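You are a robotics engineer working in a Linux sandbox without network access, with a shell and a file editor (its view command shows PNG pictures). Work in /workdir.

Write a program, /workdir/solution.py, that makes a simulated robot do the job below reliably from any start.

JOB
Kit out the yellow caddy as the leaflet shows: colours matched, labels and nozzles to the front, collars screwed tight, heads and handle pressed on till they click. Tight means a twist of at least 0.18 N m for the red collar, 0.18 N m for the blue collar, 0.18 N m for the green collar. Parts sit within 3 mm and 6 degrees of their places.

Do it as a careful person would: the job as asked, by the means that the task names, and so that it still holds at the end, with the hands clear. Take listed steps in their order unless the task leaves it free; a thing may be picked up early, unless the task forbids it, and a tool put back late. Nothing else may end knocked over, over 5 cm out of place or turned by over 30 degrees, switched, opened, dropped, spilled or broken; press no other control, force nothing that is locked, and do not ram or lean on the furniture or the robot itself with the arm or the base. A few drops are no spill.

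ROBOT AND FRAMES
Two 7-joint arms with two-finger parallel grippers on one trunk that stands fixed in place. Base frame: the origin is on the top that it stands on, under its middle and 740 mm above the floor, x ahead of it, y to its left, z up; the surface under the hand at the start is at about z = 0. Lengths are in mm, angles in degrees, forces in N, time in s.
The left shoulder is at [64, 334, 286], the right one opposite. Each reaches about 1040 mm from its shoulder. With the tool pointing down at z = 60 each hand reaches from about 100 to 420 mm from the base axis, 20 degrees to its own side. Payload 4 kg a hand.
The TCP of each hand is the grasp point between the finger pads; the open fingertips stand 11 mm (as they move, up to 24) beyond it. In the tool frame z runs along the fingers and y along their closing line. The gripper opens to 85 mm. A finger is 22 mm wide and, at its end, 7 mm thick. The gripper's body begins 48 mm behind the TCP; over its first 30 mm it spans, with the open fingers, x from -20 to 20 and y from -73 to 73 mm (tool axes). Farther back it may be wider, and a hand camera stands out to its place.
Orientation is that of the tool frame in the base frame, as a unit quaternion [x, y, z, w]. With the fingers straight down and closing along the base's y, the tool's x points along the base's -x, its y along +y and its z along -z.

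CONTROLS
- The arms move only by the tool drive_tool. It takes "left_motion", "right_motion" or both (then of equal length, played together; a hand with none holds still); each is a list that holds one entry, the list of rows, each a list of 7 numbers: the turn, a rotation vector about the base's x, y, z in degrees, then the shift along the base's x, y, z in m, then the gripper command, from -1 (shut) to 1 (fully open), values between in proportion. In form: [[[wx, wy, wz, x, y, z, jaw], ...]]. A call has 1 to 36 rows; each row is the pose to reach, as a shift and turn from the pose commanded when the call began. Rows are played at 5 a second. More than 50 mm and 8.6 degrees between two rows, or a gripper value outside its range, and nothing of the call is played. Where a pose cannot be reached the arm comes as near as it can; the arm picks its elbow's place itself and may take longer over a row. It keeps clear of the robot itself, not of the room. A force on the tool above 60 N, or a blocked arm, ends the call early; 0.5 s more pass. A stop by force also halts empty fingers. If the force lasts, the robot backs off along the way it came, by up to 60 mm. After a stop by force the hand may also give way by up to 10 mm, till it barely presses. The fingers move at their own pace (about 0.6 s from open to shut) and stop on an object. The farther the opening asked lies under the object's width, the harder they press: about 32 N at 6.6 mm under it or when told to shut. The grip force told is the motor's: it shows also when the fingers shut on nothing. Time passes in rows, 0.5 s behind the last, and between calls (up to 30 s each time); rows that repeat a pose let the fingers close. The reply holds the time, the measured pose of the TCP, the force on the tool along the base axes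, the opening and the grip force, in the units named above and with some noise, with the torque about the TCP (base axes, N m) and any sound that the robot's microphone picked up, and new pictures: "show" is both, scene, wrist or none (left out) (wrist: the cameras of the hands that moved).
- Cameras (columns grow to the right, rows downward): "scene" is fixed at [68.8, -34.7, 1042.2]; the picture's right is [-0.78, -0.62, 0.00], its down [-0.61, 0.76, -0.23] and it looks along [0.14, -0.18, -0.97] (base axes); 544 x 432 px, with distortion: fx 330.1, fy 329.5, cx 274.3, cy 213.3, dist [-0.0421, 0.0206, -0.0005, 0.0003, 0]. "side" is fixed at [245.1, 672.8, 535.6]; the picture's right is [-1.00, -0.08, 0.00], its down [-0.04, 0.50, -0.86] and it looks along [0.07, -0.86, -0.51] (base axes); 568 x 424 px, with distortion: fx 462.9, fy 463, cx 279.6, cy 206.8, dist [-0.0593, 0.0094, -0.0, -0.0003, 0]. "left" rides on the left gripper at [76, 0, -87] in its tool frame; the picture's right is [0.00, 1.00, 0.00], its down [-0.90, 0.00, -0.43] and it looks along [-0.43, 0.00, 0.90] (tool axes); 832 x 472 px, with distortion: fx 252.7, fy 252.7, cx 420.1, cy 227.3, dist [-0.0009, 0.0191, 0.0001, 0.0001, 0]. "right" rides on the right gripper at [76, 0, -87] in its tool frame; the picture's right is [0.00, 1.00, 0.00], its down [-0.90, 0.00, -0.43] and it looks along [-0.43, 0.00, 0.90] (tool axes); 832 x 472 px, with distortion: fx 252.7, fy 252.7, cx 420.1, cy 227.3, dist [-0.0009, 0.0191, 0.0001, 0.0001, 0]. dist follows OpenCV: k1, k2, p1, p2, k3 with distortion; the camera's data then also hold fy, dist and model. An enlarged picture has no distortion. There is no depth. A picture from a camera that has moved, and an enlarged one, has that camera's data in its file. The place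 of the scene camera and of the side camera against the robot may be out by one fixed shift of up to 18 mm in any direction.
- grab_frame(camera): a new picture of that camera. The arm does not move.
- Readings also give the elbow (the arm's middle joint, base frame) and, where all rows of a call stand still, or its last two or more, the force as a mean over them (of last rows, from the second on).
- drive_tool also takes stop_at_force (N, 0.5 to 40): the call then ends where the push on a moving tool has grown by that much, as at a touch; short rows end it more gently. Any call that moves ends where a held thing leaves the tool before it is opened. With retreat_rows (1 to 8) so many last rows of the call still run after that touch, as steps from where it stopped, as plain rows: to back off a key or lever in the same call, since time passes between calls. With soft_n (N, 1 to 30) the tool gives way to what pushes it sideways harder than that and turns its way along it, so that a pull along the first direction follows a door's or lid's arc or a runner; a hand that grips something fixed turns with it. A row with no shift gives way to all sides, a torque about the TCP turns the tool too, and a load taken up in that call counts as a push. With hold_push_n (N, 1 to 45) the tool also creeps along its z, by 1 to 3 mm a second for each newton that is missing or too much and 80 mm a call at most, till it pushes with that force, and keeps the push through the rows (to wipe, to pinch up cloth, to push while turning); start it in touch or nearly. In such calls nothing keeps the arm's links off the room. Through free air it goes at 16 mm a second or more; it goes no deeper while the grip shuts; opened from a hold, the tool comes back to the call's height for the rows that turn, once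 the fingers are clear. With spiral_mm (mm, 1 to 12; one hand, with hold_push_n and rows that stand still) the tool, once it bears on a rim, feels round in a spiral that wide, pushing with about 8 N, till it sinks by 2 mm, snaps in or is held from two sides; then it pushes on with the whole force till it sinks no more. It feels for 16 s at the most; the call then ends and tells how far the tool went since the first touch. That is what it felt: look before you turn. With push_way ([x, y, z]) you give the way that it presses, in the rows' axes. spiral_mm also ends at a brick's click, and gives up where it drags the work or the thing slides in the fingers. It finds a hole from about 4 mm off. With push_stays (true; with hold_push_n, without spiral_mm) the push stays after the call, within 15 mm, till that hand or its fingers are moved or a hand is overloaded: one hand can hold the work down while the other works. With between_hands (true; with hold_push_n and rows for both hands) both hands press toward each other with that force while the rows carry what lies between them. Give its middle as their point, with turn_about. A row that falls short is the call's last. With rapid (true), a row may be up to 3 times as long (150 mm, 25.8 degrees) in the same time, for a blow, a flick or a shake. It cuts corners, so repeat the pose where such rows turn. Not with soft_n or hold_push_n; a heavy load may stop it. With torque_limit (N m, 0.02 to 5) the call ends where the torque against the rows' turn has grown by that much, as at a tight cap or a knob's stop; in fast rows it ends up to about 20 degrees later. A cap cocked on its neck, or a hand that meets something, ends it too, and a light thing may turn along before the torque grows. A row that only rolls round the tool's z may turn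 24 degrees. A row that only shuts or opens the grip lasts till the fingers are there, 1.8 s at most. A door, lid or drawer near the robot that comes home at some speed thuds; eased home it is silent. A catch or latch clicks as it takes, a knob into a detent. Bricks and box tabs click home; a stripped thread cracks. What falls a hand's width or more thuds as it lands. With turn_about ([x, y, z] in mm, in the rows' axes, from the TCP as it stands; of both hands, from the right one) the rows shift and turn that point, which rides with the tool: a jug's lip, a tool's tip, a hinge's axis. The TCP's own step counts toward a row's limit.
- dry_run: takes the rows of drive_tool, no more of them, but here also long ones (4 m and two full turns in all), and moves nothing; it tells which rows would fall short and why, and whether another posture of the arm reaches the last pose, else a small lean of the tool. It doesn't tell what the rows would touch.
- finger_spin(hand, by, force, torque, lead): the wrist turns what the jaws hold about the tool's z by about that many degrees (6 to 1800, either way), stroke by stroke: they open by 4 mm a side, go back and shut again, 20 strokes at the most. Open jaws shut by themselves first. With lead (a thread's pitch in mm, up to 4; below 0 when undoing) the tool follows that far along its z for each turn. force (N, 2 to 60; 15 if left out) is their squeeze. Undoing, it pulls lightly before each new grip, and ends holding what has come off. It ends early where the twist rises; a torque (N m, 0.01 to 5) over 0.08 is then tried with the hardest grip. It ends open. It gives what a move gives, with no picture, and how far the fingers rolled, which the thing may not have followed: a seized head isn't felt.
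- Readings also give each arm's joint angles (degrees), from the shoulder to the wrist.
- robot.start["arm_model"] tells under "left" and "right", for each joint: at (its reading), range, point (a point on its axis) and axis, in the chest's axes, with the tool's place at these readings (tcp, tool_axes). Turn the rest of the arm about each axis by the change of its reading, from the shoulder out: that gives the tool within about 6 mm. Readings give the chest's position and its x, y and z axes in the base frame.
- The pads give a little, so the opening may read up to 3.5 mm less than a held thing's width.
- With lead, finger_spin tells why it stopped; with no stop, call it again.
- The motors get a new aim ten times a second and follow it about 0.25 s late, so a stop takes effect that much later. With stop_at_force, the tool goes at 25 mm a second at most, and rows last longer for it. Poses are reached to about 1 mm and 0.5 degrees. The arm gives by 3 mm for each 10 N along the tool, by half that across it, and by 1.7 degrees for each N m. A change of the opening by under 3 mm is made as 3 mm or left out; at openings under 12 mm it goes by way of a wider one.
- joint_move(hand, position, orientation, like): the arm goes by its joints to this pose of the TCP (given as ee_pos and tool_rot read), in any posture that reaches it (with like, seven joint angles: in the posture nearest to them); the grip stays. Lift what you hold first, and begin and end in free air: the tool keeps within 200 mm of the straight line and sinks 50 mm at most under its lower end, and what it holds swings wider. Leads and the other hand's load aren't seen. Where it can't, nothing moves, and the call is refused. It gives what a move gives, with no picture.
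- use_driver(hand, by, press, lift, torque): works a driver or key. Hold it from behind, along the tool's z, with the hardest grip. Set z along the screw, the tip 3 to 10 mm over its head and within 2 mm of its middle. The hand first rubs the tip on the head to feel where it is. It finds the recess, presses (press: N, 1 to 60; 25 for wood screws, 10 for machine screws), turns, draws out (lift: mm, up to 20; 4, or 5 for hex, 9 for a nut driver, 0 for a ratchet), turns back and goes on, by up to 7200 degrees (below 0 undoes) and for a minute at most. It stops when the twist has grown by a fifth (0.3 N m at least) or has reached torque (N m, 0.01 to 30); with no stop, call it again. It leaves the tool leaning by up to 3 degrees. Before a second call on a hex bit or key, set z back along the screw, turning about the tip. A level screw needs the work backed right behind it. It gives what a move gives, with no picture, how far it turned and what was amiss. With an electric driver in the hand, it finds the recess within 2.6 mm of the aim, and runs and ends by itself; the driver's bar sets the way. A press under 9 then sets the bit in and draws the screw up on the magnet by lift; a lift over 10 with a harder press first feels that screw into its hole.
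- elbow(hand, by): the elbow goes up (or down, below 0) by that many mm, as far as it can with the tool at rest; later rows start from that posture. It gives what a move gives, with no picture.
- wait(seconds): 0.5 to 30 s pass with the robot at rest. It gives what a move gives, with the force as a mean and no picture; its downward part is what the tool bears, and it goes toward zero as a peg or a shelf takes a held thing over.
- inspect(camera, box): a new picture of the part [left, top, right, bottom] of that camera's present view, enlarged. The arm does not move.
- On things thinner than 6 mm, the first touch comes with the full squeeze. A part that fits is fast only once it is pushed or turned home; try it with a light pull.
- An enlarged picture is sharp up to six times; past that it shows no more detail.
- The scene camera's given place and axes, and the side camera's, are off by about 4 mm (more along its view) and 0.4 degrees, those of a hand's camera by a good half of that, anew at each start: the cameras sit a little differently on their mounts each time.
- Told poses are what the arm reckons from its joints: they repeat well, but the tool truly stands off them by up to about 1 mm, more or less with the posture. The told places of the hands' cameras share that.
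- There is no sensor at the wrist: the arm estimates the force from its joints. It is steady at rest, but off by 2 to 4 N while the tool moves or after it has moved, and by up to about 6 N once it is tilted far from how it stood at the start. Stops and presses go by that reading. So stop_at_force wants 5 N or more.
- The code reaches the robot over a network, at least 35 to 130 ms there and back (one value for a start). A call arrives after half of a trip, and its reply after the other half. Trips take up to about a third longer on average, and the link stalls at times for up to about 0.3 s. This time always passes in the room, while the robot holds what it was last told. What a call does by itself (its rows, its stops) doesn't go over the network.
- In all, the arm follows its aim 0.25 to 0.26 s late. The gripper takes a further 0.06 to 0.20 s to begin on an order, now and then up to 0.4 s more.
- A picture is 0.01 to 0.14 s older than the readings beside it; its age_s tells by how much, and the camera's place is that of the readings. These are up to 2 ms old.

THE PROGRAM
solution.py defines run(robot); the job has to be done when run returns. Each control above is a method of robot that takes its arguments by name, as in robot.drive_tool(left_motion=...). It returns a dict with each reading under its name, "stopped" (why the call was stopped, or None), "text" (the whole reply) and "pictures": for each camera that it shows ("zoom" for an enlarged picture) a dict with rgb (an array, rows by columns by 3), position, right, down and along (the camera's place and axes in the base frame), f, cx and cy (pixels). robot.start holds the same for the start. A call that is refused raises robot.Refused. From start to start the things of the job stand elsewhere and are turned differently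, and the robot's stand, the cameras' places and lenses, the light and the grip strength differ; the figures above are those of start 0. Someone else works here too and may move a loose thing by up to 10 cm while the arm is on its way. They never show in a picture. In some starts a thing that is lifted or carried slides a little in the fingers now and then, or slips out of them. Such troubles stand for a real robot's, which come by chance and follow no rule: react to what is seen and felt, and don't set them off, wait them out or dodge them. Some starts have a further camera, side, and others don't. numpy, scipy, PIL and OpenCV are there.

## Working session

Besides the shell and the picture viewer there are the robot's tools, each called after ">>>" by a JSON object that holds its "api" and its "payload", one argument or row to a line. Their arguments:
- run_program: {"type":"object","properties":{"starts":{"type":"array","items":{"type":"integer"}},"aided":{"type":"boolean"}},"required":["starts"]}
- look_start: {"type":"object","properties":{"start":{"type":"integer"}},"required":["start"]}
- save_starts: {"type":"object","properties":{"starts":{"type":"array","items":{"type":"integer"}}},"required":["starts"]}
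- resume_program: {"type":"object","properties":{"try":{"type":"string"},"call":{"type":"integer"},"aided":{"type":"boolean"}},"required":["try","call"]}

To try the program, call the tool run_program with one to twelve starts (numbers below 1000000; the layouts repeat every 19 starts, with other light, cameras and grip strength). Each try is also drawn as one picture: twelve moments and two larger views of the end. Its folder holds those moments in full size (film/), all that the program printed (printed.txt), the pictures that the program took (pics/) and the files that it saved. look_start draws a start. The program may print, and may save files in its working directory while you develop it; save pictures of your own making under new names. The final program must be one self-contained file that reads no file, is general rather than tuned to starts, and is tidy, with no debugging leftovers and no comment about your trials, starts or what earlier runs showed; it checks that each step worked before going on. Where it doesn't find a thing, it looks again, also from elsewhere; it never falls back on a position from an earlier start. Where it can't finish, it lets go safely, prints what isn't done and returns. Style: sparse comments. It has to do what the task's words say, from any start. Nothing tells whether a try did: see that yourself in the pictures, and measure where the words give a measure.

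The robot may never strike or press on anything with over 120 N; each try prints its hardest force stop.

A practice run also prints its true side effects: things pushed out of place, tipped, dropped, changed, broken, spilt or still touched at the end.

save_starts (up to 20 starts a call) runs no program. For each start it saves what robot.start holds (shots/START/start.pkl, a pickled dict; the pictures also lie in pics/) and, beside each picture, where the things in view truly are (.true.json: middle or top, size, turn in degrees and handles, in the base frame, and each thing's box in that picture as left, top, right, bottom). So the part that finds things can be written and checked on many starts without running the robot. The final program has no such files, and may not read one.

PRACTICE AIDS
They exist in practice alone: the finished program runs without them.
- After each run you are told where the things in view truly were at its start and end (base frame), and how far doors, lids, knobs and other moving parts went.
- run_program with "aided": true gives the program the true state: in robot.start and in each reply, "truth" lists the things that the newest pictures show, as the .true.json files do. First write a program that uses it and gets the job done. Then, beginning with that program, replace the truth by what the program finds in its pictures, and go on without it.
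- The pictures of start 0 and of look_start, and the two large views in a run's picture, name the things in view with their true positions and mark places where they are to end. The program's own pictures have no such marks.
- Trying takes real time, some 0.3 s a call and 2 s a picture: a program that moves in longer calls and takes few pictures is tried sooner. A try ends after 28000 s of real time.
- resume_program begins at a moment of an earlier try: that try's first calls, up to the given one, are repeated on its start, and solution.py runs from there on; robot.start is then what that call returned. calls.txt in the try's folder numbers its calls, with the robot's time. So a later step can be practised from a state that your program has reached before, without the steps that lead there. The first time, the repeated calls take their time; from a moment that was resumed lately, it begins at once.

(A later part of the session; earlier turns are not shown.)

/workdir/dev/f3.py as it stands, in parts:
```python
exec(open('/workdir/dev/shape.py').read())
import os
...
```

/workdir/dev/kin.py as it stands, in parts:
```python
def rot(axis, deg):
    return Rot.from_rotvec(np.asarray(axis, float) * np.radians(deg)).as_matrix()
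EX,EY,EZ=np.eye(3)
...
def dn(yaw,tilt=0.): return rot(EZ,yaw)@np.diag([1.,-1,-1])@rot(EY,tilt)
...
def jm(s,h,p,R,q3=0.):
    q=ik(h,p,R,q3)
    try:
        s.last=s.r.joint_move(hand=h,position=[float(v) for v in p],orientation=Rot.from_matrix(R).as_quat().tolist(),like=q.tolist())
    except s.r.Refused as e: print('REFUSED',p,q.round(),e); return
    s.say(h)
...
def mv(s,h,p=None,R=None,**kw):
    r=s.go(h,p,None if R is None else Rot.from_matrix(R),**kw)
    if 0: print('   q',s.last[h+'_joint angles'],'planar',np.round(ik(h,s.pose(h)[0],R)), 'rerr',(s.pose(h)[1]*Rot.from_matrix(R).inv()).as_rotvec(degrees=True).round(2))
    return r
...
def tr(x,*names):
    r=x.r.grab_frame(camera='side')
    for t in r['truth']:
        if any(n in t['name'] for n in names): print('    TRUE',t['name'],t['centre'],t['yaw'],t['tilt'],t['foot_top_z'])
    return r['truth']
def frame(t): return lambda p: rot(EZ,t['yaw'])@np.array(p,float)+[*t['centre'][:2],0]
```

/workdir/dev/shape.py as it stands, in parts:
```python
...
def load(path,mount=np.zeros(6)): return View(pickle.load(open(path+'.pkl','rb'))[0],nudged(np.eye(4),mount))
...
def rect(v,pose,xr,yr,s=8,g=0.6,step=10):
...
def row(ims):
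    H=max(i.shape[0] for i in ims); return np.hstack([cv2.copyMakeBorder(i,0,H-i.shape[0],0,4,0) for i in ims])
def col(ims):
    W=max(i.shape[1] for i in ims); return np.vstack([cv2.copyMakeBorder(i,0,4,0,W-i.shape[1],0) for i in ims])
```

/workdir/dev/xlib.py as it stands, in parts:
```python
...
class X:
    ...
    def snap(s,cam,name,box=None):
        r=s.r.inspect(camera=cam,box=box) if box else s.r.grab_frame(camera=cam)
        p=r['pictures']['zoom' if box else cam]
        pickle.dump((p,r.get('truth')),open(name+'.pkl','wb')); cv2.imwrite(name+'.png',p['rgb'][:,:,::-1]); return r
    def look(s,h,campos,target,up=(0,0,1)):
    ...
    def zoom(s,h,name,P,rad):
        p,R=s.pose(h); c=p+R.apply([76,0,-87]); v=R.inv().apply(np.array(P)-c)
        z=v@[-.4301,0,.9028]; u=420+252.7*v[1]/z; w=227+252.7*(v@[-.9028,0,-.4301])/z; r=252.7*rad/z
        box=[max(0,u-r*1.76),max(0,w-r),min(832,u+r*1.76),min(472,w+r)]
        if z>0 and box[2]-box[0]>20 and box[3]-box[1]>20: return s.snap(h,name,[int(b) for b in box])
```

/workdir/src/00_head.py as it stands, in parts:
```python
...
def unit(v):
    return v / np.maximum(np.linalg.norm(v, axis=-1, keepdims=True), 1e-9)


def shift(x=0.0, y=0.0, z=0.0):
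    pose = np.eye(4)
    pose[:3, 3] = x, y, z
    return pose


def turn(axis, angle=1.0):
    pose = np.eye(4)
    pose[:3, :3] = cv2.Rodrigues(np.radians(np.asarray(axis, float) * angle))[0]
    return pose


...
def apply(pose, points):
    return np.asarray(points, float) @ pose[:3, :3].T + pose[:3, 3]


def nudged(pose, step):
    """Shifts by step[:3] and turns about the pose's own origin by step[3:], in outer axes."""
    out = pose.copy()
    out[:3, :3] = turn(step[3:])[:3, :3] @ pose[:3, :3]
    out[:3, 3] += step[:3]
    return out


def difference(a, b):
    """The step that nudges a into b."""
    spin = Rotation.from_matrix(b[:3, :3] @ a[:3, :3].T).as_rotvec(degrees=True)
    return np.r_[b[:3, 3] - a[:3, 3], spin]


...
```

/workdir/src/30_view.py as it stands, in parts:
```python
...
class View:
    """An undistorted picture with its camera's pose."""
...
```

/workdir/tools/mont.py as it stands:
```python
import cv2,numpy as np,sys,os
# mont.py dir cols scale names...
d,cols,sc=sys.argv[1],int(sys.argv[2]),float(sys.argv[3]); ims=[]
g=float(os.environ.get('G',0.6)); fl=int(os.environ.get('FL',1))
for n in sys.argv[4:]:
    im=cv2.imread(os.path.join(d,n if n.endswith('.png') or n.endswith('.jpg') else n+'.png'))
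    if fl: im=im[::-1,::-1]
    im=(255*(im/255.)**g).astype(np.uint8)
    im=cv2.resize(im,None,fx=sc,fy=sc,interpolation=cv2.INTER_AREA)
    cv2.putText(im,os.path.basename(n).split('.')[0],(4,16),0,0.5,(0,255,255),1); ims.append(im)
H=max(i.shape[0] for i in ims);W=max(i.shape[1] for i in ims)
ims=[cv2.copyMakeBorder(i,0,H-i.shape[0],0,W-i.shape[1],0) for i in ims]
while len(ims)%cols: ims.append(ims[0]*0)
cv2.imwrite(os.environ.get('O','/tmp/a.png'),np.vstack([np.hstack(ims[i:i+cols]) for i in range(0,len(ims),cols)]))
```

>>> {"api": "resume_program", "payload": {
  "try": "runs/006_start10",
  "call": 103,
  "aided": true
}}

```text
start 10: the program ran to its end; ended at 477 s after 66 calls; force stops 0; side effects: none; picture: runs/007_start10/film.png
truly, at the start (base frame, mm): cleaning caddy middle [321.0, 29.0, 29.0], turned -92.0 degrees; red-banded sprayer bottle middle [321.0, 232.0, 70.0], turned 59.0 degrees; dip tube middle [364.0, -234.0, 88.0], turned -106.0 degrees; blue-banded sprayer bottle middle [415.0, 219.0, 70.0], turned -178.0 degrees; dip tube middle [346.0, -295.0, 88.0], turned -106.0 degrees; green-banded sprayer bottle middle [211.0, 248.0, 70.0], turned 110.0 degrees; dip tube middle [328.0, -357.0, 88.0], turned -106.0 degrees; scrubbing brush middle [406.0, 446.0, 59.0], turned 33.0 degrees; pumice block middle [148.0, 59.0, 38.0], turned -9.0 degrees; red collar middle [204.0, -254.0, 19.0], turned -106.0 degrees; red trigger head middle [256.0, -336.0, 46.0], turned -106.0 degrees; blue collar middle [186.0, -316.0, 19.0], turned -106.0 degrees; blue trigger head middle [291.0, -213.0, 46.0], turned -106.0 degrees; green collar middle [221.0, -193.0, 19.0], turned -106.0 degrees; green trigger head middle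 [273.0, -274.0, 46.0], turned -106.0 degrees; caddy handle middle [398.0, -341.0, 125.0], turned -106.0 degrees
truly, at the end (base frame, mm): cleaning caddy middle [321.0, 29.0, 29.0], turned -92.0 degrees; red-banded sprayer bottle middle [287.0, 122.0, 82.0], turned -91.0 degrees; dip tube middle [286.0, 122.0, 103.0], turned 115.0 degrees; blue-banded sprayer bottle middle [283.0, 30.0, 82.0], turned -93.0 degrees; dip tube middle [283.0, 29.0, 103.0], turned 111.0 degrees; green-banded sprayer bottle middle [280.0, -62.0, 82.0], turned -93.0 degrees; dip tube middle [280.0, -62.0, 103.0], turned 108.0 degrees; scrubbing brush middle [406.0, 446.0, 59.0], turned 33.0 degrees; pumice block middle [148.0, 59.0, 38.0], turned -9.0 degrees; red collar middle [287.0, 122.0, 146.0], turned -103.0 degrees; red trigger head middle [256.0, -336.0, 46.0], turned -106.0 degrees; blue collar middle [283.0, 30.0, 146.0], turned -119.0 degrees; blue trigger head middle [291.0, -213.0, 46.0], turned -106.0 degrees; green collar middle [280.0, -62.0, 146.0], turned -117.0 degrees; green trigger head middle [273.0, -274.0, 46.0], turned -106.0 degrees; caddy handle middle [398.0, -341.0, 125.0], turned -106.0 degrees
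00.4] F [-1.5, 0.0, -2.0] T [-0.09, -0.24, -0.11] w 55.1 0.0 []
t388.3 left [221.2, -192.4, 300.3] F [2.3, 1.0, -1.8] T [-0.2, 0.31, -0.04] w 55.1 0.0 []
t389.9 left [220.5, -194.0, 99.7] F [-0.3, 1.0, -0.2] T [-0.24, 0.03, 0.1] w 49.9 0.1 []
t390.9 left [221.2, -192.8, 34.5] F [0.7, 0.5, -3.0] T [-0.1, 0.0, 0.04] w 49.9 0.1 []
t392.1 left [221.5, -192.7, 34.8] F [0.7, 0.9, -0.8] T [-0.14, 0.04, -0.07] w 36.0 38.9 []
t393.8 left [220.7, -193.1, 229.5] F [-0.5, -2.2, -1.2] T [0.21, -0.19, 0.02] w 36.0 40.2 []
    TRUE green collar [221.0, -193.0, 213.0] -106.0 0 [203.0, 224.0]
t395.2 left [280.6, -61.0, 229.7] F [1.0, -1.3, -3.2] T [0.1, 0.11, -0.01] w 36.0 40.0 []
t396.0 left [281.2, -62.3, 211.9] F [-0.5, -1.3, 0.0] T [0.06, -0.07, 0.1] w 36.0 39.8 []
    TRUE green collar [281.0, -62.0, 196.0] -106.0 0 [185.0, 206.0]
t401.5 left [280.5, -62.0, 170.5] F [-1.0, -1.1, 0.1] T [0.14, -0.15, 0.13] w 36.0 40.0 ["stopped in row 24 (left hand): FORCE's line, as far along as the tool got"]
    TRUE green collar [281.0, -62.0, 155.0] -106.0 0 [144.0, 165.0]
t461.5 left [279.9, -61.1, 164.3] F [-0.8, -1.2, -0.5] T [0.15, -0.16, 0.06] w 53.1 0.0 ['fingers rolled: 711.0', 'strokes: 6', 'stopped: the twist at the wrist rose to the torque asked for']
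{'stopped': 'the twist at the wrist rose to the torque asked for', 'clock': 461.5, 'fingers rolled': 711.0, 'strokes': 6, 'pictures': {}} [35.1, 33.3, -38.8, 97.7, 24.2, 57.5, 70.9]
    TRUE cleaning caddy [321.0, 29.0, 29.0] -92.0 0 [0.0, 57.0]
    TRUE green-banded sprayer bottle [280.0, -62.0, 82.0] -91.0 0 [12.0, 152.0]
    TRUE green collar [280.0, -62.0, 146.0] -112.0 0 [136.0, 157.0]
t473.7 left [280.2, -61.1, 164.4] F [2.4, 0.3, -1.7] T [-0.08, 0.29, 0.05] w 51.9 0.1 ['fingers rolled: 2.0', 'strokes: 2', 'stopped: the twist at the wrist rose to the torque asked for']
{'stopped': 'the twist at the wrist rose to the torque asked for', 'clock': 473.7, 'fingers rolled': 2.0, 'strokes': 2, 'pictures': {}} [33.5, 34.1, -41.5, 97.6, 26.2, 58.1, 79.4]
    TRUE cleaning caddy [321.0, 29.0, 29.0] -92.0 0 [0.0, 57.0]
    TRUE green-banded sprayer bottle [280.0, -62.0, 82.0] -93.0 0 [12.0, 152.0]
    TRUE green collar [280.0, -62.0, 146.0] -117.0 0 [136.0, 157.0]
t475.1 left [280.2, -61.1, 164.4] F [2.4, 0.3, -1.7] T [-0.09, 0.26, 0.05] w 54.8 0.1 []
t476.2 left [280.1, -62.1, 230.6] F [0.8, 0.6, -3.2] T [-0.1, 0.12, -0.01] w 54.8 0.0 []
t477.3 left [281.2, -62.0, 299.7] F [1.4, -0.4, -3.8] T [-0.03, 0.23, -0.02] w 54.8 0.1 []
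```

```bash
cd /workdir; cut -c1-650 runs/007_start10/printed.txt  | head -42
```

```text
t185.9 right [295.6, -539.4, 379.5] F [21.1, 39.9, -4.1] T [-4.25, 2.85, 3.67] w 30.4 0.1 []
t190.6 left [203.5, -255.0, 299.7] F [1.5, -0.1, -0.9] T [0.04, 0.21, -0.03] w 49.9 0.1 []
t192.2 left [205.0, -255.6, 101.3] F [0.5, 1.7, -0.4] T [-0.37, 0.12, 0.0] w 49.9 0.1 []
t193.2 left [202.9, -254.3, 32.4] F [-0.6, -0.7, 0.1] T [0.04, 0.05, 0.1] w 49.9 0.0 []
t194.4 left [203.4, -254.6, 32.8] F [0.1, 0.1, -0.1] T [-0.04, 0.03, 0.09] w 36.0 39.5 []
t196.2 left [204.3, -254.5, 230.5] F [-0.3, -2.3, -0.6] T [0.27, -0.04, 0.03] w 34.8 39.7 []
    TRUE red collar [204.0, -255.0, 217.0] -91.0 0 [206.0, 227.0]
t199.4 left [287.5, 121.5, 229.7] F [-0.6, 0.9, -1.3] T [-0.22, -0.2, -0.01] w 34.8 39.2 []
t200.2 left [286.8, 121.6, 212.2] F [-0.1, 1.7, 0.3] T [-0.3, -0.02, 0.17] w 34.8 39.7 []
    TRUE red collar [287.0, 122.0, 198.0] -90.0 0 [188.0, 209.0]
t205.8 left [287.5, 122.2, 168.2] F [-2.8, -0.4, 0.9] T [0.01, -0.36, -0.01] w 34.8 40.1 ["stopped in row 25 (left hand): FORCE's line, as far along as the tool got"]
    TRUE red collar [288.0, 122.0, 155.0] -90.0 0 [144.0, 165.0]
t266.3 left [287.0, 122.2, 159.9] F [-1.3, -1.6, -1.2] T [0.15, -0.19, 0.02] w 52.5 0.1 ['fingers rolled: 721.0', 'strokes: 6', 'stopped: the twist at the wrist rose to the torque asked for']
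{'stopped': 'the twist at the wrist rose to the torque asked for', 'clock': 266.3, 'fingers rolled': 721.0, 'strokes': 6, 'pictures': {}} [-7.5, 25.9, -66.3, 122.9, 32.2, 50.3, 75.4]
    TRUE cleaning caddy [321.0, 29.0, 29.0] -92.0 0 [0.0, 57.0]
    TRUE red-banded sprayer bottle [287.0, 122.0, 82.0] -92.0 0 [12.0, 152.0]
    TRUE red collar [287.0, 122.0, 146.0] -104.0 0 [136.0, 157.0]
t278.4 left [286.5, 122.0, 159.9] F [1.7, 1.2, -1.9] T [-0.21, 0.31, -0.02] w 52.8 0.0 ['fingers rolled: 2.0', 'strokes: 2', 'stopped: the twist at the wrist rose to the torque asked for']
{'stopped': 'the twist at the wrist rose to the torque asked for', 'clock': 278.4, 'fingers rolled': 2.0, 'strokes': 2, 'pictures': {}} [-8.6, 27.2, -68.5, 122.9, 33.9, 51.3, 81.9]
    TRUE cleaning caddy [321.0, 29.0, 29.0] -92.0 0 [0.0, 57.0]
    TRUE red-banded sprayer bottle [287.0, 122.0, 82.0] -91.0 0 [12.0, 152.0]
    TRUE red collar [287.0, 122.0, 146.0] -103.0 0 [136.0, 157.0]
t279.8 left [286.5, 122.1, 159.9] F [1.8, 1.2, -1.9] T [-0.2, 0.32, -0.02] w 55.7 0.2 []
t280.7 left [287.3, 122.4, 229.6] F [0.2, -0.7, -1.3] T [0.01, 0.05, 0.04] w 55.7 0.0 []
t281.8 left [286.6, 121.7, 300.5] F [-0.4, 1.5, -2.0] T [-0.19, -0.05, -0.03] w 55.7 0.1 []
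t290.6 left [185.7, -315.4, 299.4] F [2.1, 0.4, -1.0] T [-0.04, 0.23, -0.03] w 55.7 0.1 []
t292.6 left [186.6, -316.2, 100.3] F [-1.1, -0.4, -1.6] T [-0.07, -0.17, 0.02] w 49.6 0.0 []
t293.6 left [185.6, -316.9, 34.0] F [0.8, 0.0, 0.0] T [-0.14, 0.05, 0.04] w 49.6 0.1 []
t295.1 left [185.8, -316.0, 34.6] F [1.1, -0.4, -1.9] T [0.0, 0.06, -0.07] w 36.0 39.9 []
t296.6 left [185.5, -316.2, 229.8] F [0.4, -0.1, -2.9] T [-0.09, -0.01, -0.09] w 36.0 39.3 []
    TRUE blue collar [186.0, -316.0, 214.0] -106.0 0 [203.0, 224.0]
t299.3 left [284.4, 30.6, 230.1] F [-0.9, -0.9, -1.4] T [0.07, -0.26, 0.01] w 36.0 39.7 []
t300.1 left [283.3, 29.9, 211.4] F [1.3, -0.4, -0.2] T [-0.05, 0.09, 0.03] w 36.0 39.6 []
    TRUE blue collar [284.0, 30.0, 196.0] -106.0 0 [185.0, 207.0]
t305.7 left [284.3, 30.1, 169.9] F [0.6, 0.5, -1.2] T [-0.06, 0.03, 0.07] w 36.0 39.7 ["stopped in row 24 (left hand): FORCE's line, as far along as the tool got"]
    TRUE blue collar [284.0, 30.0, 155.0] -106.0 0 [144.0, 165.0]
t364.6 left [284.1, 30.3, 163.9] F [2.5, 0.0, -2.5] T [-0.13, 0.29, -0.1] w 53.9 0.1 ['fingers rolled: 727.0', 'strokes: 6', 'stopped: the twist at the wrist rose to the torque asked for']
{'stopped': 'the twist at the wrist rose to the torque asked for', 'clock': 364.6, 'fingers rolled': 727.0, 'strokes': 6, 'pictures': {}} [13.9, 29.9, -55.6, 111.6, 31.1, 54.2, 75.4]
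    TRUE cleaning caddy [321.0, 29.0, 29.0] -92.0 0 [0.0, 57.0]
    TRUE blue-banded sprayer bottle [283.0, 30.0, 82.0] -93.0 0 [12.0, 152.0]
    TRUE blue collar [283.0, 30.0, 146.0] -115.0 0 [136.0, 157.0]
t376.7 left [283.1, 30.3, 163.9] F [0.7, -0.4, -0.6] T [0.04, 0.02, 0.04] w 51.9 0.0 ['fingers rolled: 2.0', 'strokes: 2', 'stopped: the twist at the wrist rose to the torque asked for']
```

```bash
cd /workdir
tail -3 runs/007_start10/calls.txt
cat > dev/e4.py <<'E'
def run(robot):
    robot.start=robot.wait(seconds=0.5)
    x=X(robot); tt=tr(x); g=lambda n:[t for t in tt if n in t['name']]
    cad=g('cleaning')[0]; C=frame(cad); h='left'
    x.snap('right','wall0'); x.mv('right',[300,-400,380]); x.snap('right','wall1')
    x.jm('left',[300,400,300],dn(0))
    h='right'
    for c,px,f in(('red',-92,40),('blue',0,40),('green',92,6)):
        b=g(c+' trigger')[0]; B=frame(b); y=-16
        R=rot(EZ,b['yaw'])@rot(EX,3.7); t=0 if c!='red' else -12; G=dn(90,t); o=B([0,10.5,35.3]); p=o+R@[0,0,38]
        y=b['yaw']-90; G=dn(-90,-t)
        x.jm(h,p+[0,0,230],rot(EZ,-30)@R@G); x.mv(h,p+[0,0,230],R@G,w=44); x.mv(h,p+[0,0,50],R@G); x.mv(h,p,R@G); x.mv(h,w=0); print(x.last['right_joint angles'])
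        x.mv(h,p+[0,0,30],R@G);x.mv(h,p+[0,0,200],R@G); tr(x,c+' trigger')
        R=rot(EZ,cad['yaw'])@G
        x.mv(h,C([px,-37,270]),R); x.mv(h,C([px,-37,182+38+6]),R); x.zoom(h,c+'over',C([px,-37,185]),45); tr(x,c+' trigger')
        x.mv(h,C([px,-37,190]),R,step=2,stop_at_force=6); tr(x,c+' trigger')
        if f>6:
            x.mv(h,C([px,-37,180]),R,step=1.5,stop_at_force=f); tr(x,c+' trigger')
        x.mv(h,w=50); x.mv(h,C([px,-37,260])); tr(x,c+' trigger'); x.zoom(h,c+'done',C([px,-37,170]),55)
        if f==6:
            x.mv(h,w=0); x.mv(h,C([px,-37,205]),R,step=2,stop_at_force=40); tr(x,c+' trigger')
        x.mv(h,C([px,-37,320]))
    b=g('handle')[0]; B=frame(b)
    x.jm(h,B([0,0,320]),dn(74))
    h='left'
    for n,z,y,px in(('brush',116,0,-92),('pumice',72,-99,92)):
        b=g(n)[0]; B=frame(b)
        x.jm(h,B([0,0,300]),dn(y)); x.mv(h,B([0,0,150]),dn(y),w=75); x.mv(h,B([0,0,z]),dn(y)); x.mv(h,w=0); x.mv(h,B([0,0,340])); tr(x,n)
        R=dn(cad['yaw']+90); x.mv(h,C([px,41,340]),R); x.mv(h,C([px,41,z+55]),R); x.mv(h,C([px,41,z]),R,step=4,stop_at_force=8); tr(x,n)
        x.mv(h,w=x.last['left_width']+14); x.mv(h,C([px,41,320])); tr(x,n)
    x.jm('left',[300,400,300],dn(0))
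    h='right'; b=g('handle')[0]; B=frame(b)
    x.mv(h,B([0,0,240]),dn(74)); x.mv(h,w=0); x.mv(h,B([0,0,290]),step=10);x.mv(h,B([0,0,400])); tr(x,'handle'); x.zoom(h,'handle',B([0,0,250]),70)
    R=dn(88); x.mv(h,C([0,90,400]),R); x.mv(h,C([0,41,400]),R); x.mv(h,C([0,41,297]),R); tr(x,'handle'); x.zoom(h,'handle2',C([0,41,70]),50)
    x.mv(h,C([0,41,230]),R,step=3,stop_at_force=7); tr(x,'handle'); x.mv(h,C([0,41,225]),R,step=1.5,stop_at_force=40); tr(x,'handle')
    x.mv(h,w=50); x.mv(h,C([0,41,330])); x.zoom(h,'end',C([0,0,150]),150)
E
cat dev/xlib.py dev/kin.py dev/e4.py > solution.py
```

```text
167 476.2 s drive_tool
168 476.3 s inspect
169 477.3 s drive_tool
```

>>> {"api": "resume_program", "payload": {
  "try": "runs/007_start10",
  "call": 169,
  "aided": true
}}

```text
start 10: the program ran to its end; ended at 637 s after 116 calls; force stops 0; side effects: none; picture: runs/008_start10/film.png
truly, at the start (base frame, mm): cleaning caddy middle [321.0, 29.0, 29.0], turned -92.0 degrees; red-banded sprayer bottle middle [321.0, 232.0, 70.0], turned 59.0 degrees; dip tube middle [364.0, -234.0, 88.0], turned -106.0 degrees; blue-banded sprayer bottle middle [415.0, 219.0, 70.0], turned -178.0 degrees; dip tube middle [346.0, -295.0, 88.0], turned -106.0 degrees; green-banded sprayer bottle middle [211.0, 248.0, 70.0], turned 110.0 degrees; dip tube middle [328.0, -357.0, 88.0], turned -106.0 degrees; scrubbing brush middle [406.0, 446.0, 59.0], turned 33.0 degrees; pumice block middle [148.0, 59.0, 38.0], turned -9.0 degrees; red collar middle [204.0, -254.0, 19.0], turned -106.0 degrees; red trigger head middle [256.0, -336.0, 46.0], turned -106.0 degrees; blue collar middle [186.0, -316.0, 19.0], turned -106.0 degrees; blue trigger head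 middle [291.0, -213.0, 46.0], turned -106.0 degrees; green collar middle [221.0, -193.0, 19.0], turned -106.0 degrees; green trigger head middle [273.0, -274.0, 46.0], turned -106.0 degrees; caddy handle middle [398.0, -341.0, 125.0], turned -106.0 degrees
truly, at the end (base frame, mm): cleaning caddy middle [321.0, 29.0, 29.0], turned -92.0 degrees; red-banded sprayer bottle middle [287.0, 122.0, 82.0], turned -94.0 degrees; dip tube middle [286.0, 123.0, 103.0], turned 118.0 degrees; blue-banded sprayer bottle middle [283.0, 31.0, 82.0], turned -92.0 degrees; dip tube middle [283.0, 30.0, 103.0], turned 111.0 degrees; green-banded sprayer bottle middle [280.0, -61.0, 82.0], turned -92.0 degrees; scrubbing brush middle [366.0, 120.0, 71.0], turned 32.0 degrees; pumice block middle [359.0, -65.0, 50.0], turned 88.0 degrees; red collar middle [287.0, 122.0, 146.0], turned -120.0 degrees; red trigger head middle [276.0, 123.0, 169.0], turned -92.0 degrees; blue collar middle [283.0, 31.0, 146.0], turned -118.0 degrees; blue trigger head middle [273.0, 31.0, 170.0], turned -92.0 degrees; green collar middle [280.0, -61.0, 146.0], turned -116.0 degrees; green trigger head middle [270.0, -62.0, 169.0], turned -91.0 degrees; caddy handle middle [398.0, -342.0, 125.0], turned -106.0 degrees; gift tag middle [395.0, 554.0, 49.0], turned -90.0 degrees
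0, 59.1, 300.4] F [-0.4, -2.2, -3.1] T [0.34, -0.12, 0.03] w 32.5 0.0 []
t600.5 left [148.4, 58.8, 149.8] F [-0.5, -0.8, -1.2] T [0.1, -0.05, 0.11] w 74.8 0.0 []
t601.5 left [147.6, 59.8, 72.2] F [-0.3, 0.4, 0.0] T [-0.07, -0.02, 0.1] w 74.8 0.0 []
t603.0 left [147.5, 59.4, 72.6] F [-0.8, 0.0, -1.2] T [-0.05, -0.23, 0.07] w 54.8 39.7 []
t604.8 left [148.3, 58.8, 339.3] F [-1.3, -1.9, -1.8] T [0.25, -0.29, -0.02] w 54.8 39.7 []
    TRUE pumice block [148.0, 58.0, 292.0] -9.0 1 [255.0, 330.0]
t608.0 left [359.0, -64.1, 339.8] F [0.7, 0.5, -2.9] T [-0.24, 0.05, -0.03] w 54.8 39.5 []
t609.6 left [358.6, -64.8, 126.6] F [-0.6, 0.4, -2.7] T [-0.12, -0.15, 0.13] w 54.8 39.9 []
t612.2 left [358.6, -64.9, 96.4] F [-1.2, -0.4, -0.3] T [0.0, -0.24, 0.08] w 54.8 40.0 ["stopped in row 10 (left hand): FORCE's line, as far along as the tool got"]
    TRUE pumice block [360.0, -65.0, 50.0] 88.0 0 [12.0, 87.0]
t613.3 left [358.6, -64.9, 96.4] F [-1.0, -0.4, -1.0] T [-0.02, -0.2, 0.08] w 68.7 0.1 []
t614.9 left [358.9, -63.5, 319.9] F [-0.2, -1.5, -1.7] T [0.15, -0.02, -0.04] w 68.7 0.0 []
    TRUE pumice block [359.0, -65.0, 50.0] 88.0 0 [12.0, 87.0]
t619.1 left [300.2, 399.9, 300.0] F [-1.1, -2.3, -3.2] T [0.32, -0.26, -0.08] w 68.7 0.1 []
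t620.1 right [404.0, -342.4, 265.7] F [-1.9, -1.9, 53.0] T [0.02, 0.02, 0.12] w 0.0 29.8 []
t620.9 right [403.9, -342.4, 265.7] F [-1.9, -1.9, 52.6] T [0.03, 0.03, 0.11] w 0.0 29.5 []
t622.1 right [392.5, -339.7, 266.0] F [1.4, -0.6, 5.8] T [0.34, 0.06, 0.08] w 0.0 30.8 []
t623.2 right [396.8, -340.7, 398.3] F [-0.5, -0.5, 0.7] T [0.21, -0.09, 0.1] w 0.0 31.5 []
    TRUE caddy handle [397.0, -340.0, 125.0] -106.0 1 [8.0, 243.0]
t625.8 right [411.5, 27.1, 399.6] F [-0.2, -1.4, 2.2] T [0.23, -0.1, 0.18] w 0.0 31.7 []
t626.9 right [361.3, 25.7, 400.0] F [0.0, -1.2, 2.1] T [0.42, 0.05, 0.12] w 0.0 31.3 []
t628.0 right [362.8, 28.0, 297.4] F [-1.1, -1.0, 2.4] T [0.35, -0.2, 0.17] w 0.0 30.9 []
    TRUE caddy handle [398.0, -342.0, 125.0] -106.0 0 [8.0, 242.0]
t633.4 right [362.3, 27.4, 229.9] F [-0.9, -0.9, 3.1] T [0.41, -0.1, 0.27] w 0.0 31.9 []
    TRUE caddy handle [398.0, -342.0, 125.0] -106.0 0 [8.0, 242.0]
t634.8 right [361.8, 28.0, 225.4] F [-1.1, -0.7, 3.7] T [0.15, -0.2, 0.28] w 0.0 31.2 []
    TRUE caddy handle [398.0, -342.0, 125.0] -106.0 0 [8.0, 242.0]
t636.1 right [361.8, 28.0, 225.4] F [-1.1, -0.7, 3.7] T [0.15, -0.19, 0.28] w 50.5 0.1 []
t637.3 right [361.7, 27.4, 329.7] F [-1.2, -0.8, 0.4] T [0.22, -0.07, 0.1] w 50.5 0.1 []
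```

```bash
cd /workdir; cut -c1-330 runs/008_start10/printed.txt | sed 's/ T \[[^]]*\]//' | grep -E "TRUE|stopped|sound|click|REF|^\[|reach" | head -60; FL=0 python3 tools/mont.py runs/008_start10 3 0.7 wall0 wall1 redover reddone greendone handle2 ../007_start10/redover ../006_start10/tubeo0 ../006_start10/redover
```

```text
[-10.7, 21.3, -7.1, 140.8, 1.8, 26.2, 166.3]
    TRUE red trigger head [256.0, -336.0, 245.0] -106.0 2 [213.0, 278.0]
    TRUE red trigger head [277.0, 122.0, 199.0] -92.0 1 [167.0, 231.0]
t509.6 right [287.3, 122.8, 212.0] F [1.1, -0.9, 3.3] w 24.1 40.0 ["stopped in row 11 (right hand): FORCE's line, as far along as the tool got"]
    TRUE red trigger head [278.0, 123.0, 185.0] -92.0 1 [153.0, 216.0]
    TRUE red trigger head [277.0, 124.0, 169.0] -92.0 0 [138.0, 200.0]
    TRUE red trigger head [276.0, 123.0, 169.0] -92.0 0 [138.0, 200.0]
[30.6, 20.7, 2.8, 140.4, 5.9, 16.5, 130.2]
    TRUE blue trigger head [291.0, -213.0, 246.0] -106.0 3 [213.0, 279.0]
    TRUE blue trigger head [274.0, 30.0, 200.0] -91.0 2 [168.0, 232.0]
t535.4 right [283.2, 30.0, 208.7] F [0.4, -1.1, 3.5] w 24.1 39.5 ["stopped in row 11 (right hand): FORCE's line, as far along as the tool got"]
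    TRUE blue trigger head [274.0, 30.0, 183.0] -91.0 1 [151.0, 214.0]
    TRUE blue trigger head [275.0, 31.0, 169.0] -92.0 2 [137.0, 202.0]
    TRUE blue trigger head [273.0, 31.0, 170.0] -92.0 1 [138.0, 202.0]
t552.4 right [280.8, -276.1, 86.2] F [-0.6, -1.1, 1.1] w 44.4 0.1 ['right hand out of reach, approached as far as the arm can: row 2 (row 2: joint 4 at its end (1 is at the shoulder); short by 14.0 mm and 0.0 degrees)']
[-27.6, 25.1, -55.9, 145.1, 55.6, 28.1, 87.6]
    TRUE green trigger head [272.0, -274.0, 233.0] -106.0 3 [201.0, 266.0]
    TRUE green trigger head [270.0, -62.0, 188.0] -92.0 2 [156.0, 219.0]
t560.9 right [281.4, -61.9, 224.2] F [-1.1, -0.5, 3.6] w 24.1 40.1 ["stopped in row 3 (right hand): FORCE's line, as far along as the tool got"]
    TRUE green trigger head [271.0, -62.0, 185.0] -92.0 1 [153.0, 216.0]
    TRUE green trigger head [270.0, -62.0, 184.0] -92.0 1 [153.0, 216.0]
t570.7 right [281.2, -61.0, 223.9] F [-2.1, 0.0, 4.7] w 0.0 31.4 ['heard: snap', "stopped in row 28 (right hand): FORCE's line, as far along as the tool got"]
    TRUE green trigger head [270.0, -62.0, 169.0] -91.0 1 [138.0, 200.0]
    TRUE scrubbing brush [406.0, 446.0, 283.0] 33.0 0 [224.0, 342.0]
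t591.4 left [365.4, 119.9, 133.6] F [0.0, 0.1, -1.0] w 18.3 39.8 ["stopped in row 12 (left hand): FORCE's line, as far along as the tool got"]
    TRUE scrubbing brush [366.0, 120.0, 71.0] 32.0 0 [12.0, 130.0]
    TRUE scrubbing brush [366.0, 120.0, 71.0] 32.0 0 [12.0, 130.0]
    TRUE pumice block [148.0, 58.0, 292.0] -9.0 1 [255.0, 330.0]
t612.2 left [358.6, -64.9, 96.4] F [-1.2, -0.4, -0.3] w 54.8 40.0 ["stopped in row 10 (left hand): FORCE's line, as far along as the tool got"]
    TRUE pumice block [360.0, -65.0, 50.0] 88.0 0 [12.0, 87.0]
    TRUE pumice block [359.0, -65.0, 50.0] 88.0 0 [12.0, 87.0]
    TRUE caddy handle [397.0, -340.0, 125.0] -106.0 1 [8.0, 243.0]
    TRUE caddy handle [398.0, -342.0, 125.0] -106.0 0 [8.0, 242.0]
    TRUE caddy handle [398.0, -342.0, 125.0] -106.0 0 [8.0, 242.0]
    TRUE caddy handle [398.0, -342.0, 125.0] -106.0 0 [8.0, 242.0]
```

View /tmp/a.png

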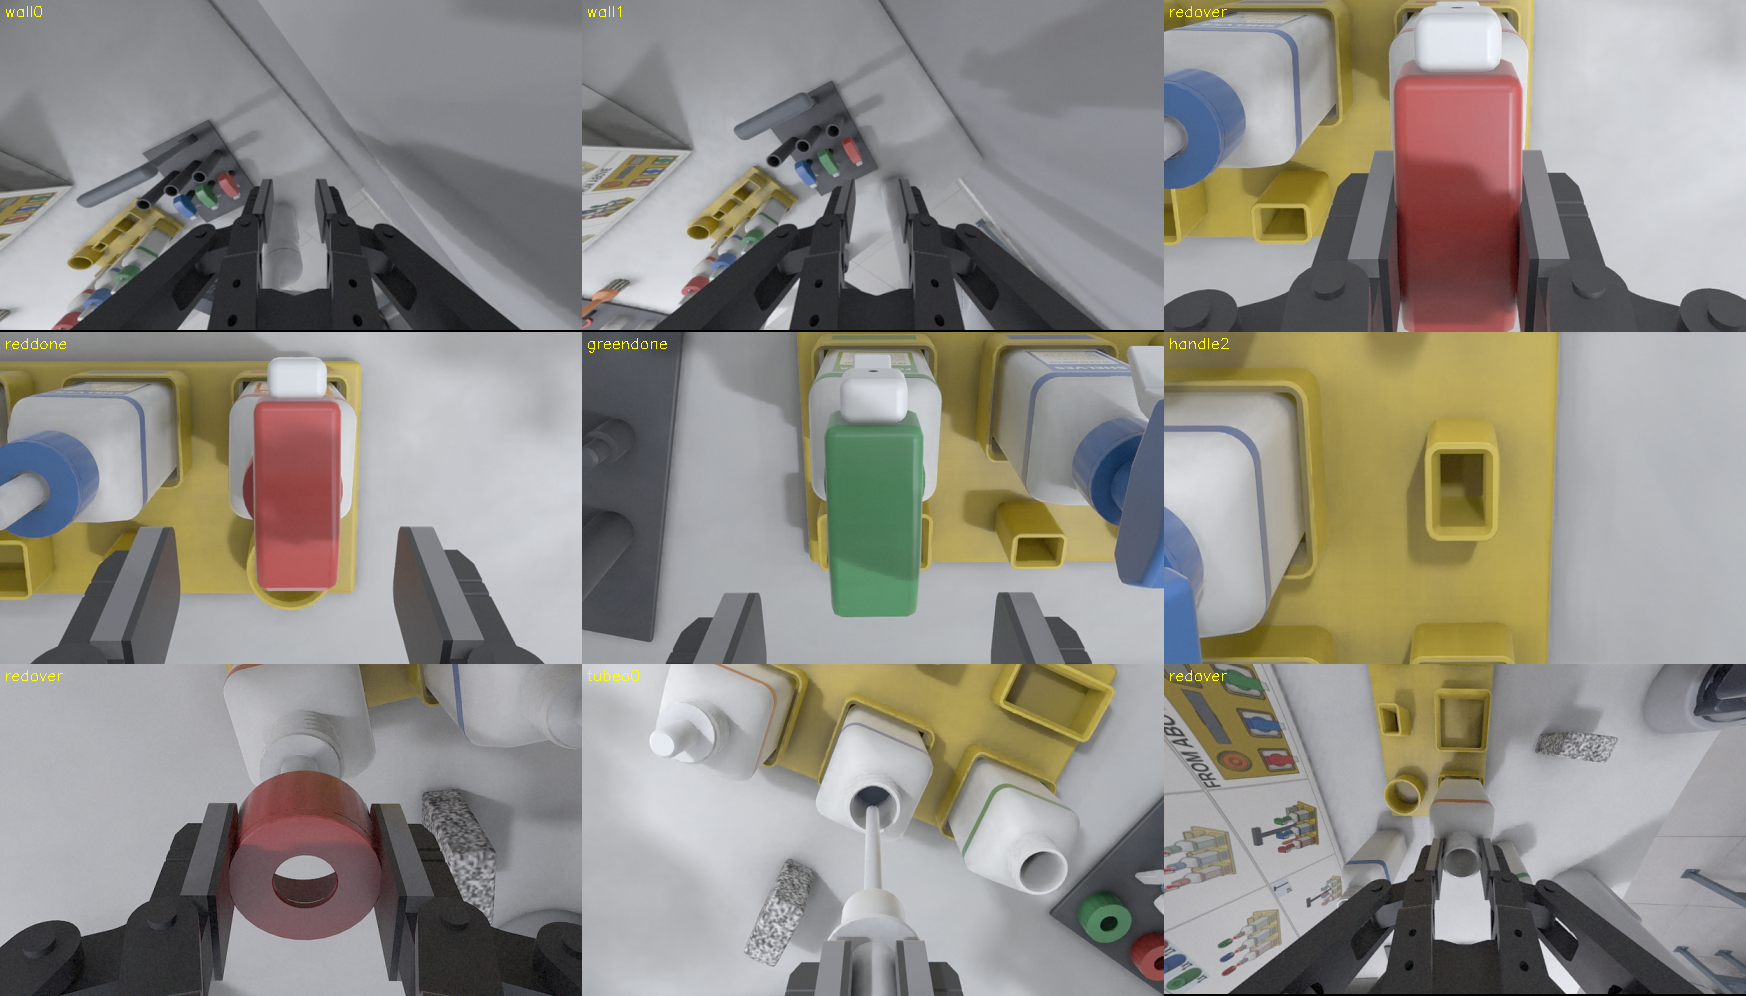

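```bash
cd /workdir; grep -A4 -E "^t(509.6|535.4)" runs/008_start10/printed.txt | cut -c1-200; cat > /tmp/r.py <<'E'
exec(open('/workdir/dev/shape.py').read())
ims=[]
for s in (0,1,2,4,5,9,10,12,16,17):
    st=pickle.load(open(f'/workdir/shots/{s}/start.pkl','rb'))
    im=rect(View(st['pictures']['right']),np.eye(4),(100,1000),(-900,200),0.42,step=100); cv2.putText(im,str(s),(50,40),0,1,(0,255,255),2); ims.append(im)
cv2.imwrite('/tmp/a.png',col([row(ims[:5]),row(ims[5:])]))
E
python3 /tmp/r.py
```

```text
t509.6 right [287.3, 122.8, 212.0] F [1.1, -0.9, 3.3] T [0.18, -0.2, 0.1] w 24.1 40.0 ["stopped in row 11 (right hand): FORCE's line, as far along as the tool got"]
    TRUE red trigger head [278.0, 123.0, 185.0] -92.0 1 [153.0, 216.0]
t514.6 right [286.5, 123.4, 195.7] F [-1.3, -2.6, 30.3] T [-0.13, -0.17, 0.28] w 24.1 39.8 ['heard: snap']
    TRUE red trigger head [277.0, 124.0, 169.0] -92.0 0 [138.0, 200.0]
t516.9 right [285.8, 124.4, 195.5] F [-0.4, -0.4, 1.7] T [0.15, -0.27, 0.19] w 49.9 0.1 []
--
t535.4 right [283.2, 30.0, 208.7] F [0.4, -1.1, 3.5] T [0.37, 0.18, 0.25] w 24.1 39.5 ["stopped in row 11 (right hand): FORCE's line, as far along as the tool got"]
    TRUE blue trigger head [274.0, 30.0, 183.0] -91.0 1 [151.0, 214.0]
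t540.0 right [284.9, 31.1, 195.5] F [-3.7, -7.2, 32.1] T [0.18, 0.12, 0.2] w 24.1 40.1 ['heard: snap']
    TRUE blue trigger head [275.0, 31.0, 169.0] -92.0 2 [137.0, 202.0]
t542.0 right [284.6, 31.0, 195.8] F [-0.4, -1.7, 1.6] T [0.33, -0.12, 0.14] w 50.5 0.0 []
```

View /tmp/a.png

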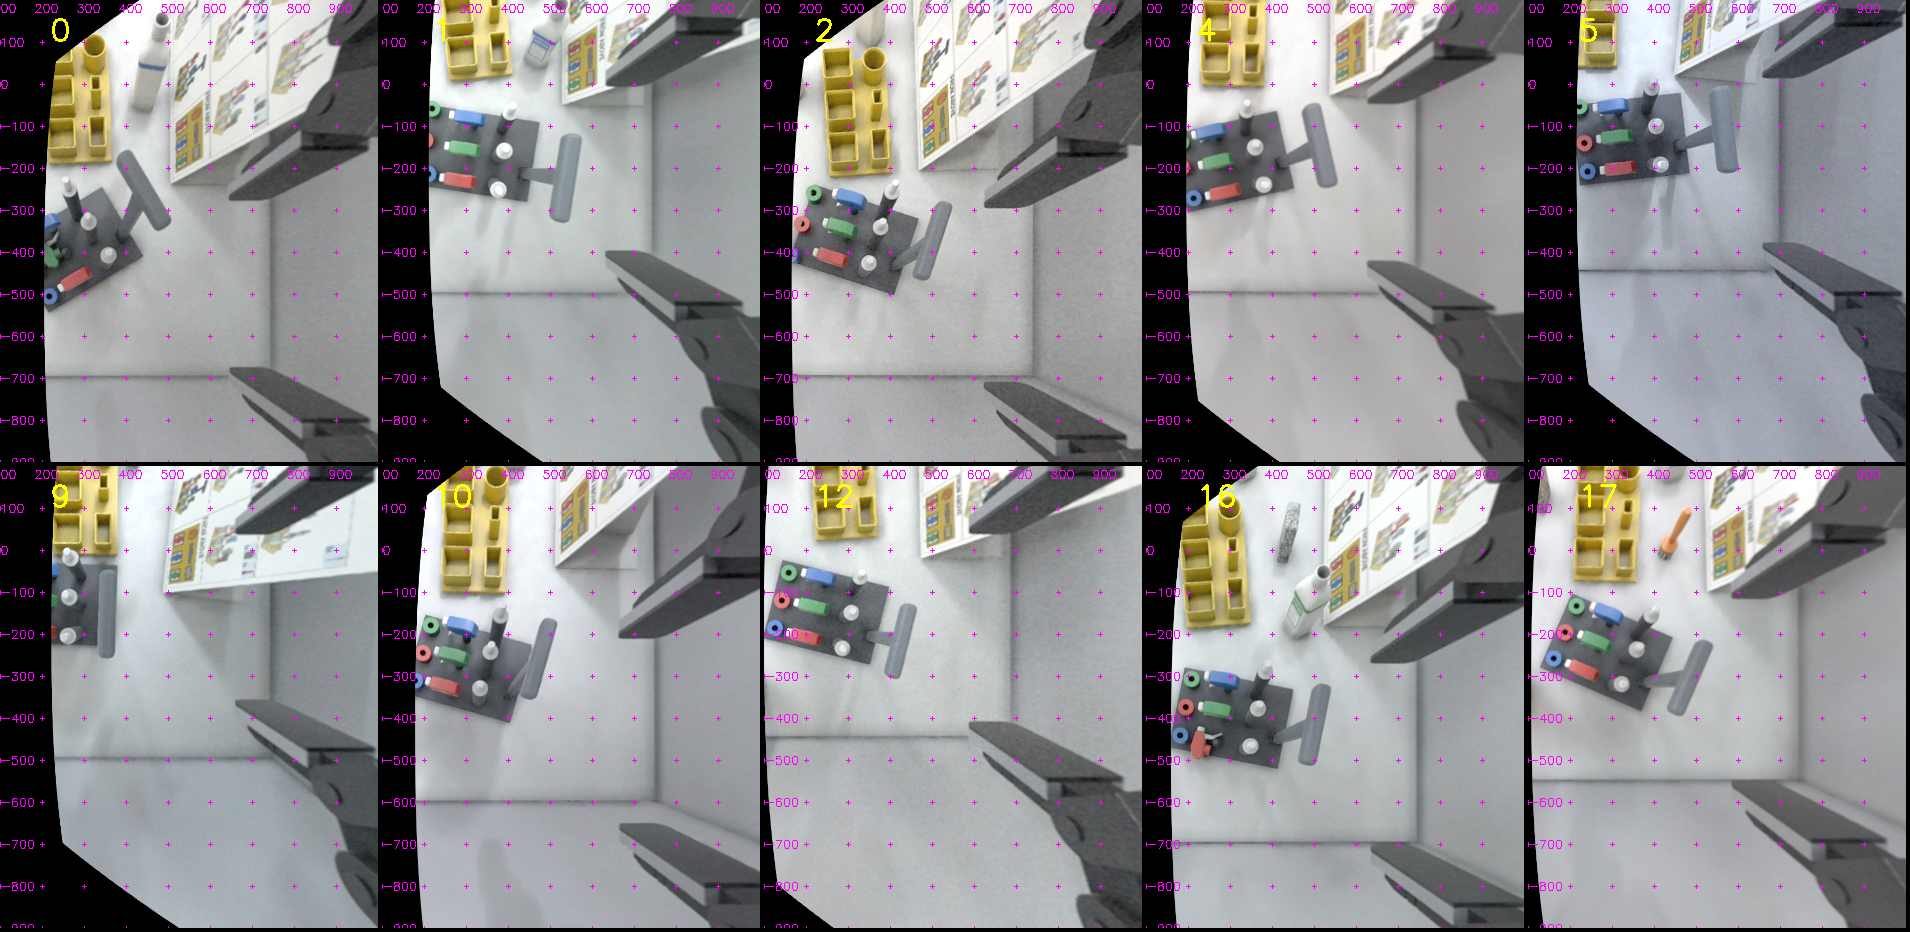

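```bash
cd /workdir
cat > src/20_arm.py <<'E'


# ---------------------------------------------------------------- kinematics

class Linkage:
    """One arm's joints, taken from the robot's own model."""

    def __init__(self, model, chest):
        back, points, axes = chest, [], []
        for point, axis, angle in zip(np.array(model["point"]), np.array(model["axis"]), model["at"]):
            points.append(apply(back, point))
            axes.append(back[:3, :3] @ axis)
            back = back @ shift(*point) @ turn(axis, -angle) @ shift(*-point)
        tool = shift(*model["tcp"])
        tool[:3, :3] = Rotation.from_matrix(np.transpose(model["tool_axes"])).as_matrix()
        self.points, self.axes, self.tool = np.array(points), unit(np.array(axes)), back @ tool
        self.low, self.high = np.transpose(model["range"])
        self.signs = np.sign(self.axes.sum(1))
        self.shoulder = np.r_[points[0][:2], points[1][2]]
        self.lengths = np.diff([points[1][2], points[3][2], points[5][2], self.tool[2, 3]])

    def forward(self, joints):
        """The tool's pose, and each joint's point and axis."""
        pose, points, axes = np.eye(4), [], []
        for point, axis, angle in zip(self.points, self.axes, joints):
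            points.append(pose[:3, :3] @ point + pose[:3, 3])
            axes.append(pose[:3, :3] @ axis)
            step = turn(axis, angle)
            step[:3, 3] = point - step[:3, :3] @ point
            pose = pose @ step
        return pose @ self.tool, np.array(points), np.array(axes)

    def follow(self, joints, pose):
        """The joints that reach a nearby pose with the least motion."""
        for _ in range(2):
            tool, points, axes = self.forward(joints)
            step = difference(tool, pose)
            jacobian = np.c_[np.cross(axes, tool[:3, 3] - points) / 1000, axes].T
            error = np.r_[step[:3] / 1000, np.radians(step[3:])]
            joints = joints + np.degrees(jacobian.T @ np.linalg.solve(jacobian @ jacobian.T + 1e-5 * np.eye(6), error))
        return joints
E
cat > /tmp/r.py <<'E'
exec(open('/workdir/dev/shape.py').read()); exec(open('/workdir/src/20_arm.py').read())
st=pickle.load(open(f'/workdir/shots/0/start.pkl','rb'))
A={h:Linkage(st['arm_model'][h],shift(*st['chest position'])) for h in('left','right')}
for h,a,b in [('left',[57.1,21.8,-3.4,90.1,1.6,68.1,129.0],[69.1,21.9,14.3,90.4,-5.8,68.3,46.3]),('left',[83.4,24.1,35.3,90.6,-14.5,70.2,-35.5],[97.0,29.3,58.4,91.5,-25.5,73.7,-114.5]),('right',[-41.2,7.2,-0.6,100.1,0.0,72.5,0.5],[8.4,12.9,-50.9,98.5,10.4,73.4,-11.5]),('right',[8.4,12.9,-50.9,98.5,10.4,73.4,-11.5],[-4.1,20.4,-72.6,98.3,20.5,76.1,67.6]),('right',[-89.3,-12.3,-85.5,101.3,-12.7,79.8,-119.9],[-81.8,-10.9,-119.0,95.4,-9.6,79.3,-15.6]),('right',[-81.9,-9.8,-63.2,107.2,-9.2,77.6,-175.2],[-127.6,-20.7,-102.2,127.7,-26.5,50.9,-153.9])]:
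    L=A[h]; q=np.array(a); P,Q=L.forward(a)[0],L.forward(b)[0]; d=difference(P,Q)
    for t in np.linspace(0,1,15): q=L.follow(q,nudged(P,d*t))
    print(Q[:3,3],q,b)
E
python3 /tmp/r.py
cat > dev/e5.py <<'E'
def tiles(x,h,n):
    for i,b in enumerate(([0,0,440,250],[392,0,832,250],[196,200,636,450])): x.snap(h,f'{n}_{i}',b)
    x.snap(h,n+'_w')
def run(robot):
    x=X(robot)
    tiles(x,'right','R0'); tiles(x,'left','L0')
    x.jm('right',[340,-260,400],dn(100)); tiles(x,'right','R1')
    x.jm('left',[400,20,420],dn(180)); tiles(x,'left','L1')
    x.jm('left',[200,100,400],dn(-150,-10)); tiles(x,'left','L2')
    x.jm('left',[400,0,420],dn(0,-12)); tiles(x,'left','L3')
    x.jm('left',[400,420,420],dn(0,-12)); tiles(x,'left','L4')
E
sed -i "s/pickle.dump((p,r.get('truth')),open(name+'.pkl','wb')); cv2.imwrite(name+'.png',p\['rgb'\]\[:,:,::-1\])/pickle.dump((p,r.get('truth'),{k:v for k,v in s.last.items() if k.startswith(('left_','right_'))}),open(name+'.pkl','wb')); cv2.imwrite(name+'.png',p['rgb'][:,:,::-1])/" dev/xlib.py
cat dev/xlib.py dev/kin.py dev/e5.py > solution.py; df -h /workdir | tail -1; du -sh runs
```

```text
[289.21 -56.33 250.05] [69.88 21.94 15.42 90.43 -6.25 68.34 46.73] [69.1, 21.9, 14.3, 90.4, -5.8, 68.3, 46.3]
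[288.34 -55.22 250.36] [  96.72   29.11   57.84   91.49  -25.19   73.56 -114.8 ] [97.0, 29.3, 58.4, 91.5, -25.5, 73.7, -114.5]
[287.46 -55.54 299.64] [  8.49  12.87 -50.78  98.5   10.36  73.39 -11.45] [8.4, 12.9, -50.9, 98.5, 10.4, 73.4, -11.5]
[288.96 -56.84 300.01] [ -4.33  20.72 -73.21  98.3   20.87  76.24  67.18] [-4.1, 20.4, -72.6, 98.3, 20.5, 76.1, 67.6]
[280.33 -61.8  329.74] [ -83.23  -10.44 -121.02   95.43   -9.01   79.16  -16.26] [-81.8, -10.9, -119.0, 95.4, -9.6, 79.3, -15.6]
[ 327.9  -356.82  167.2 ] [ -60.27   17.14  -65.04  127.7    21.39   46.91 -214.69] [-127.6, -20.7, -102.2, 127.7, -26.5, 50.9, -153.9]
/dev/vda        252G  1.8G   80G   3% /
287M	runs
```

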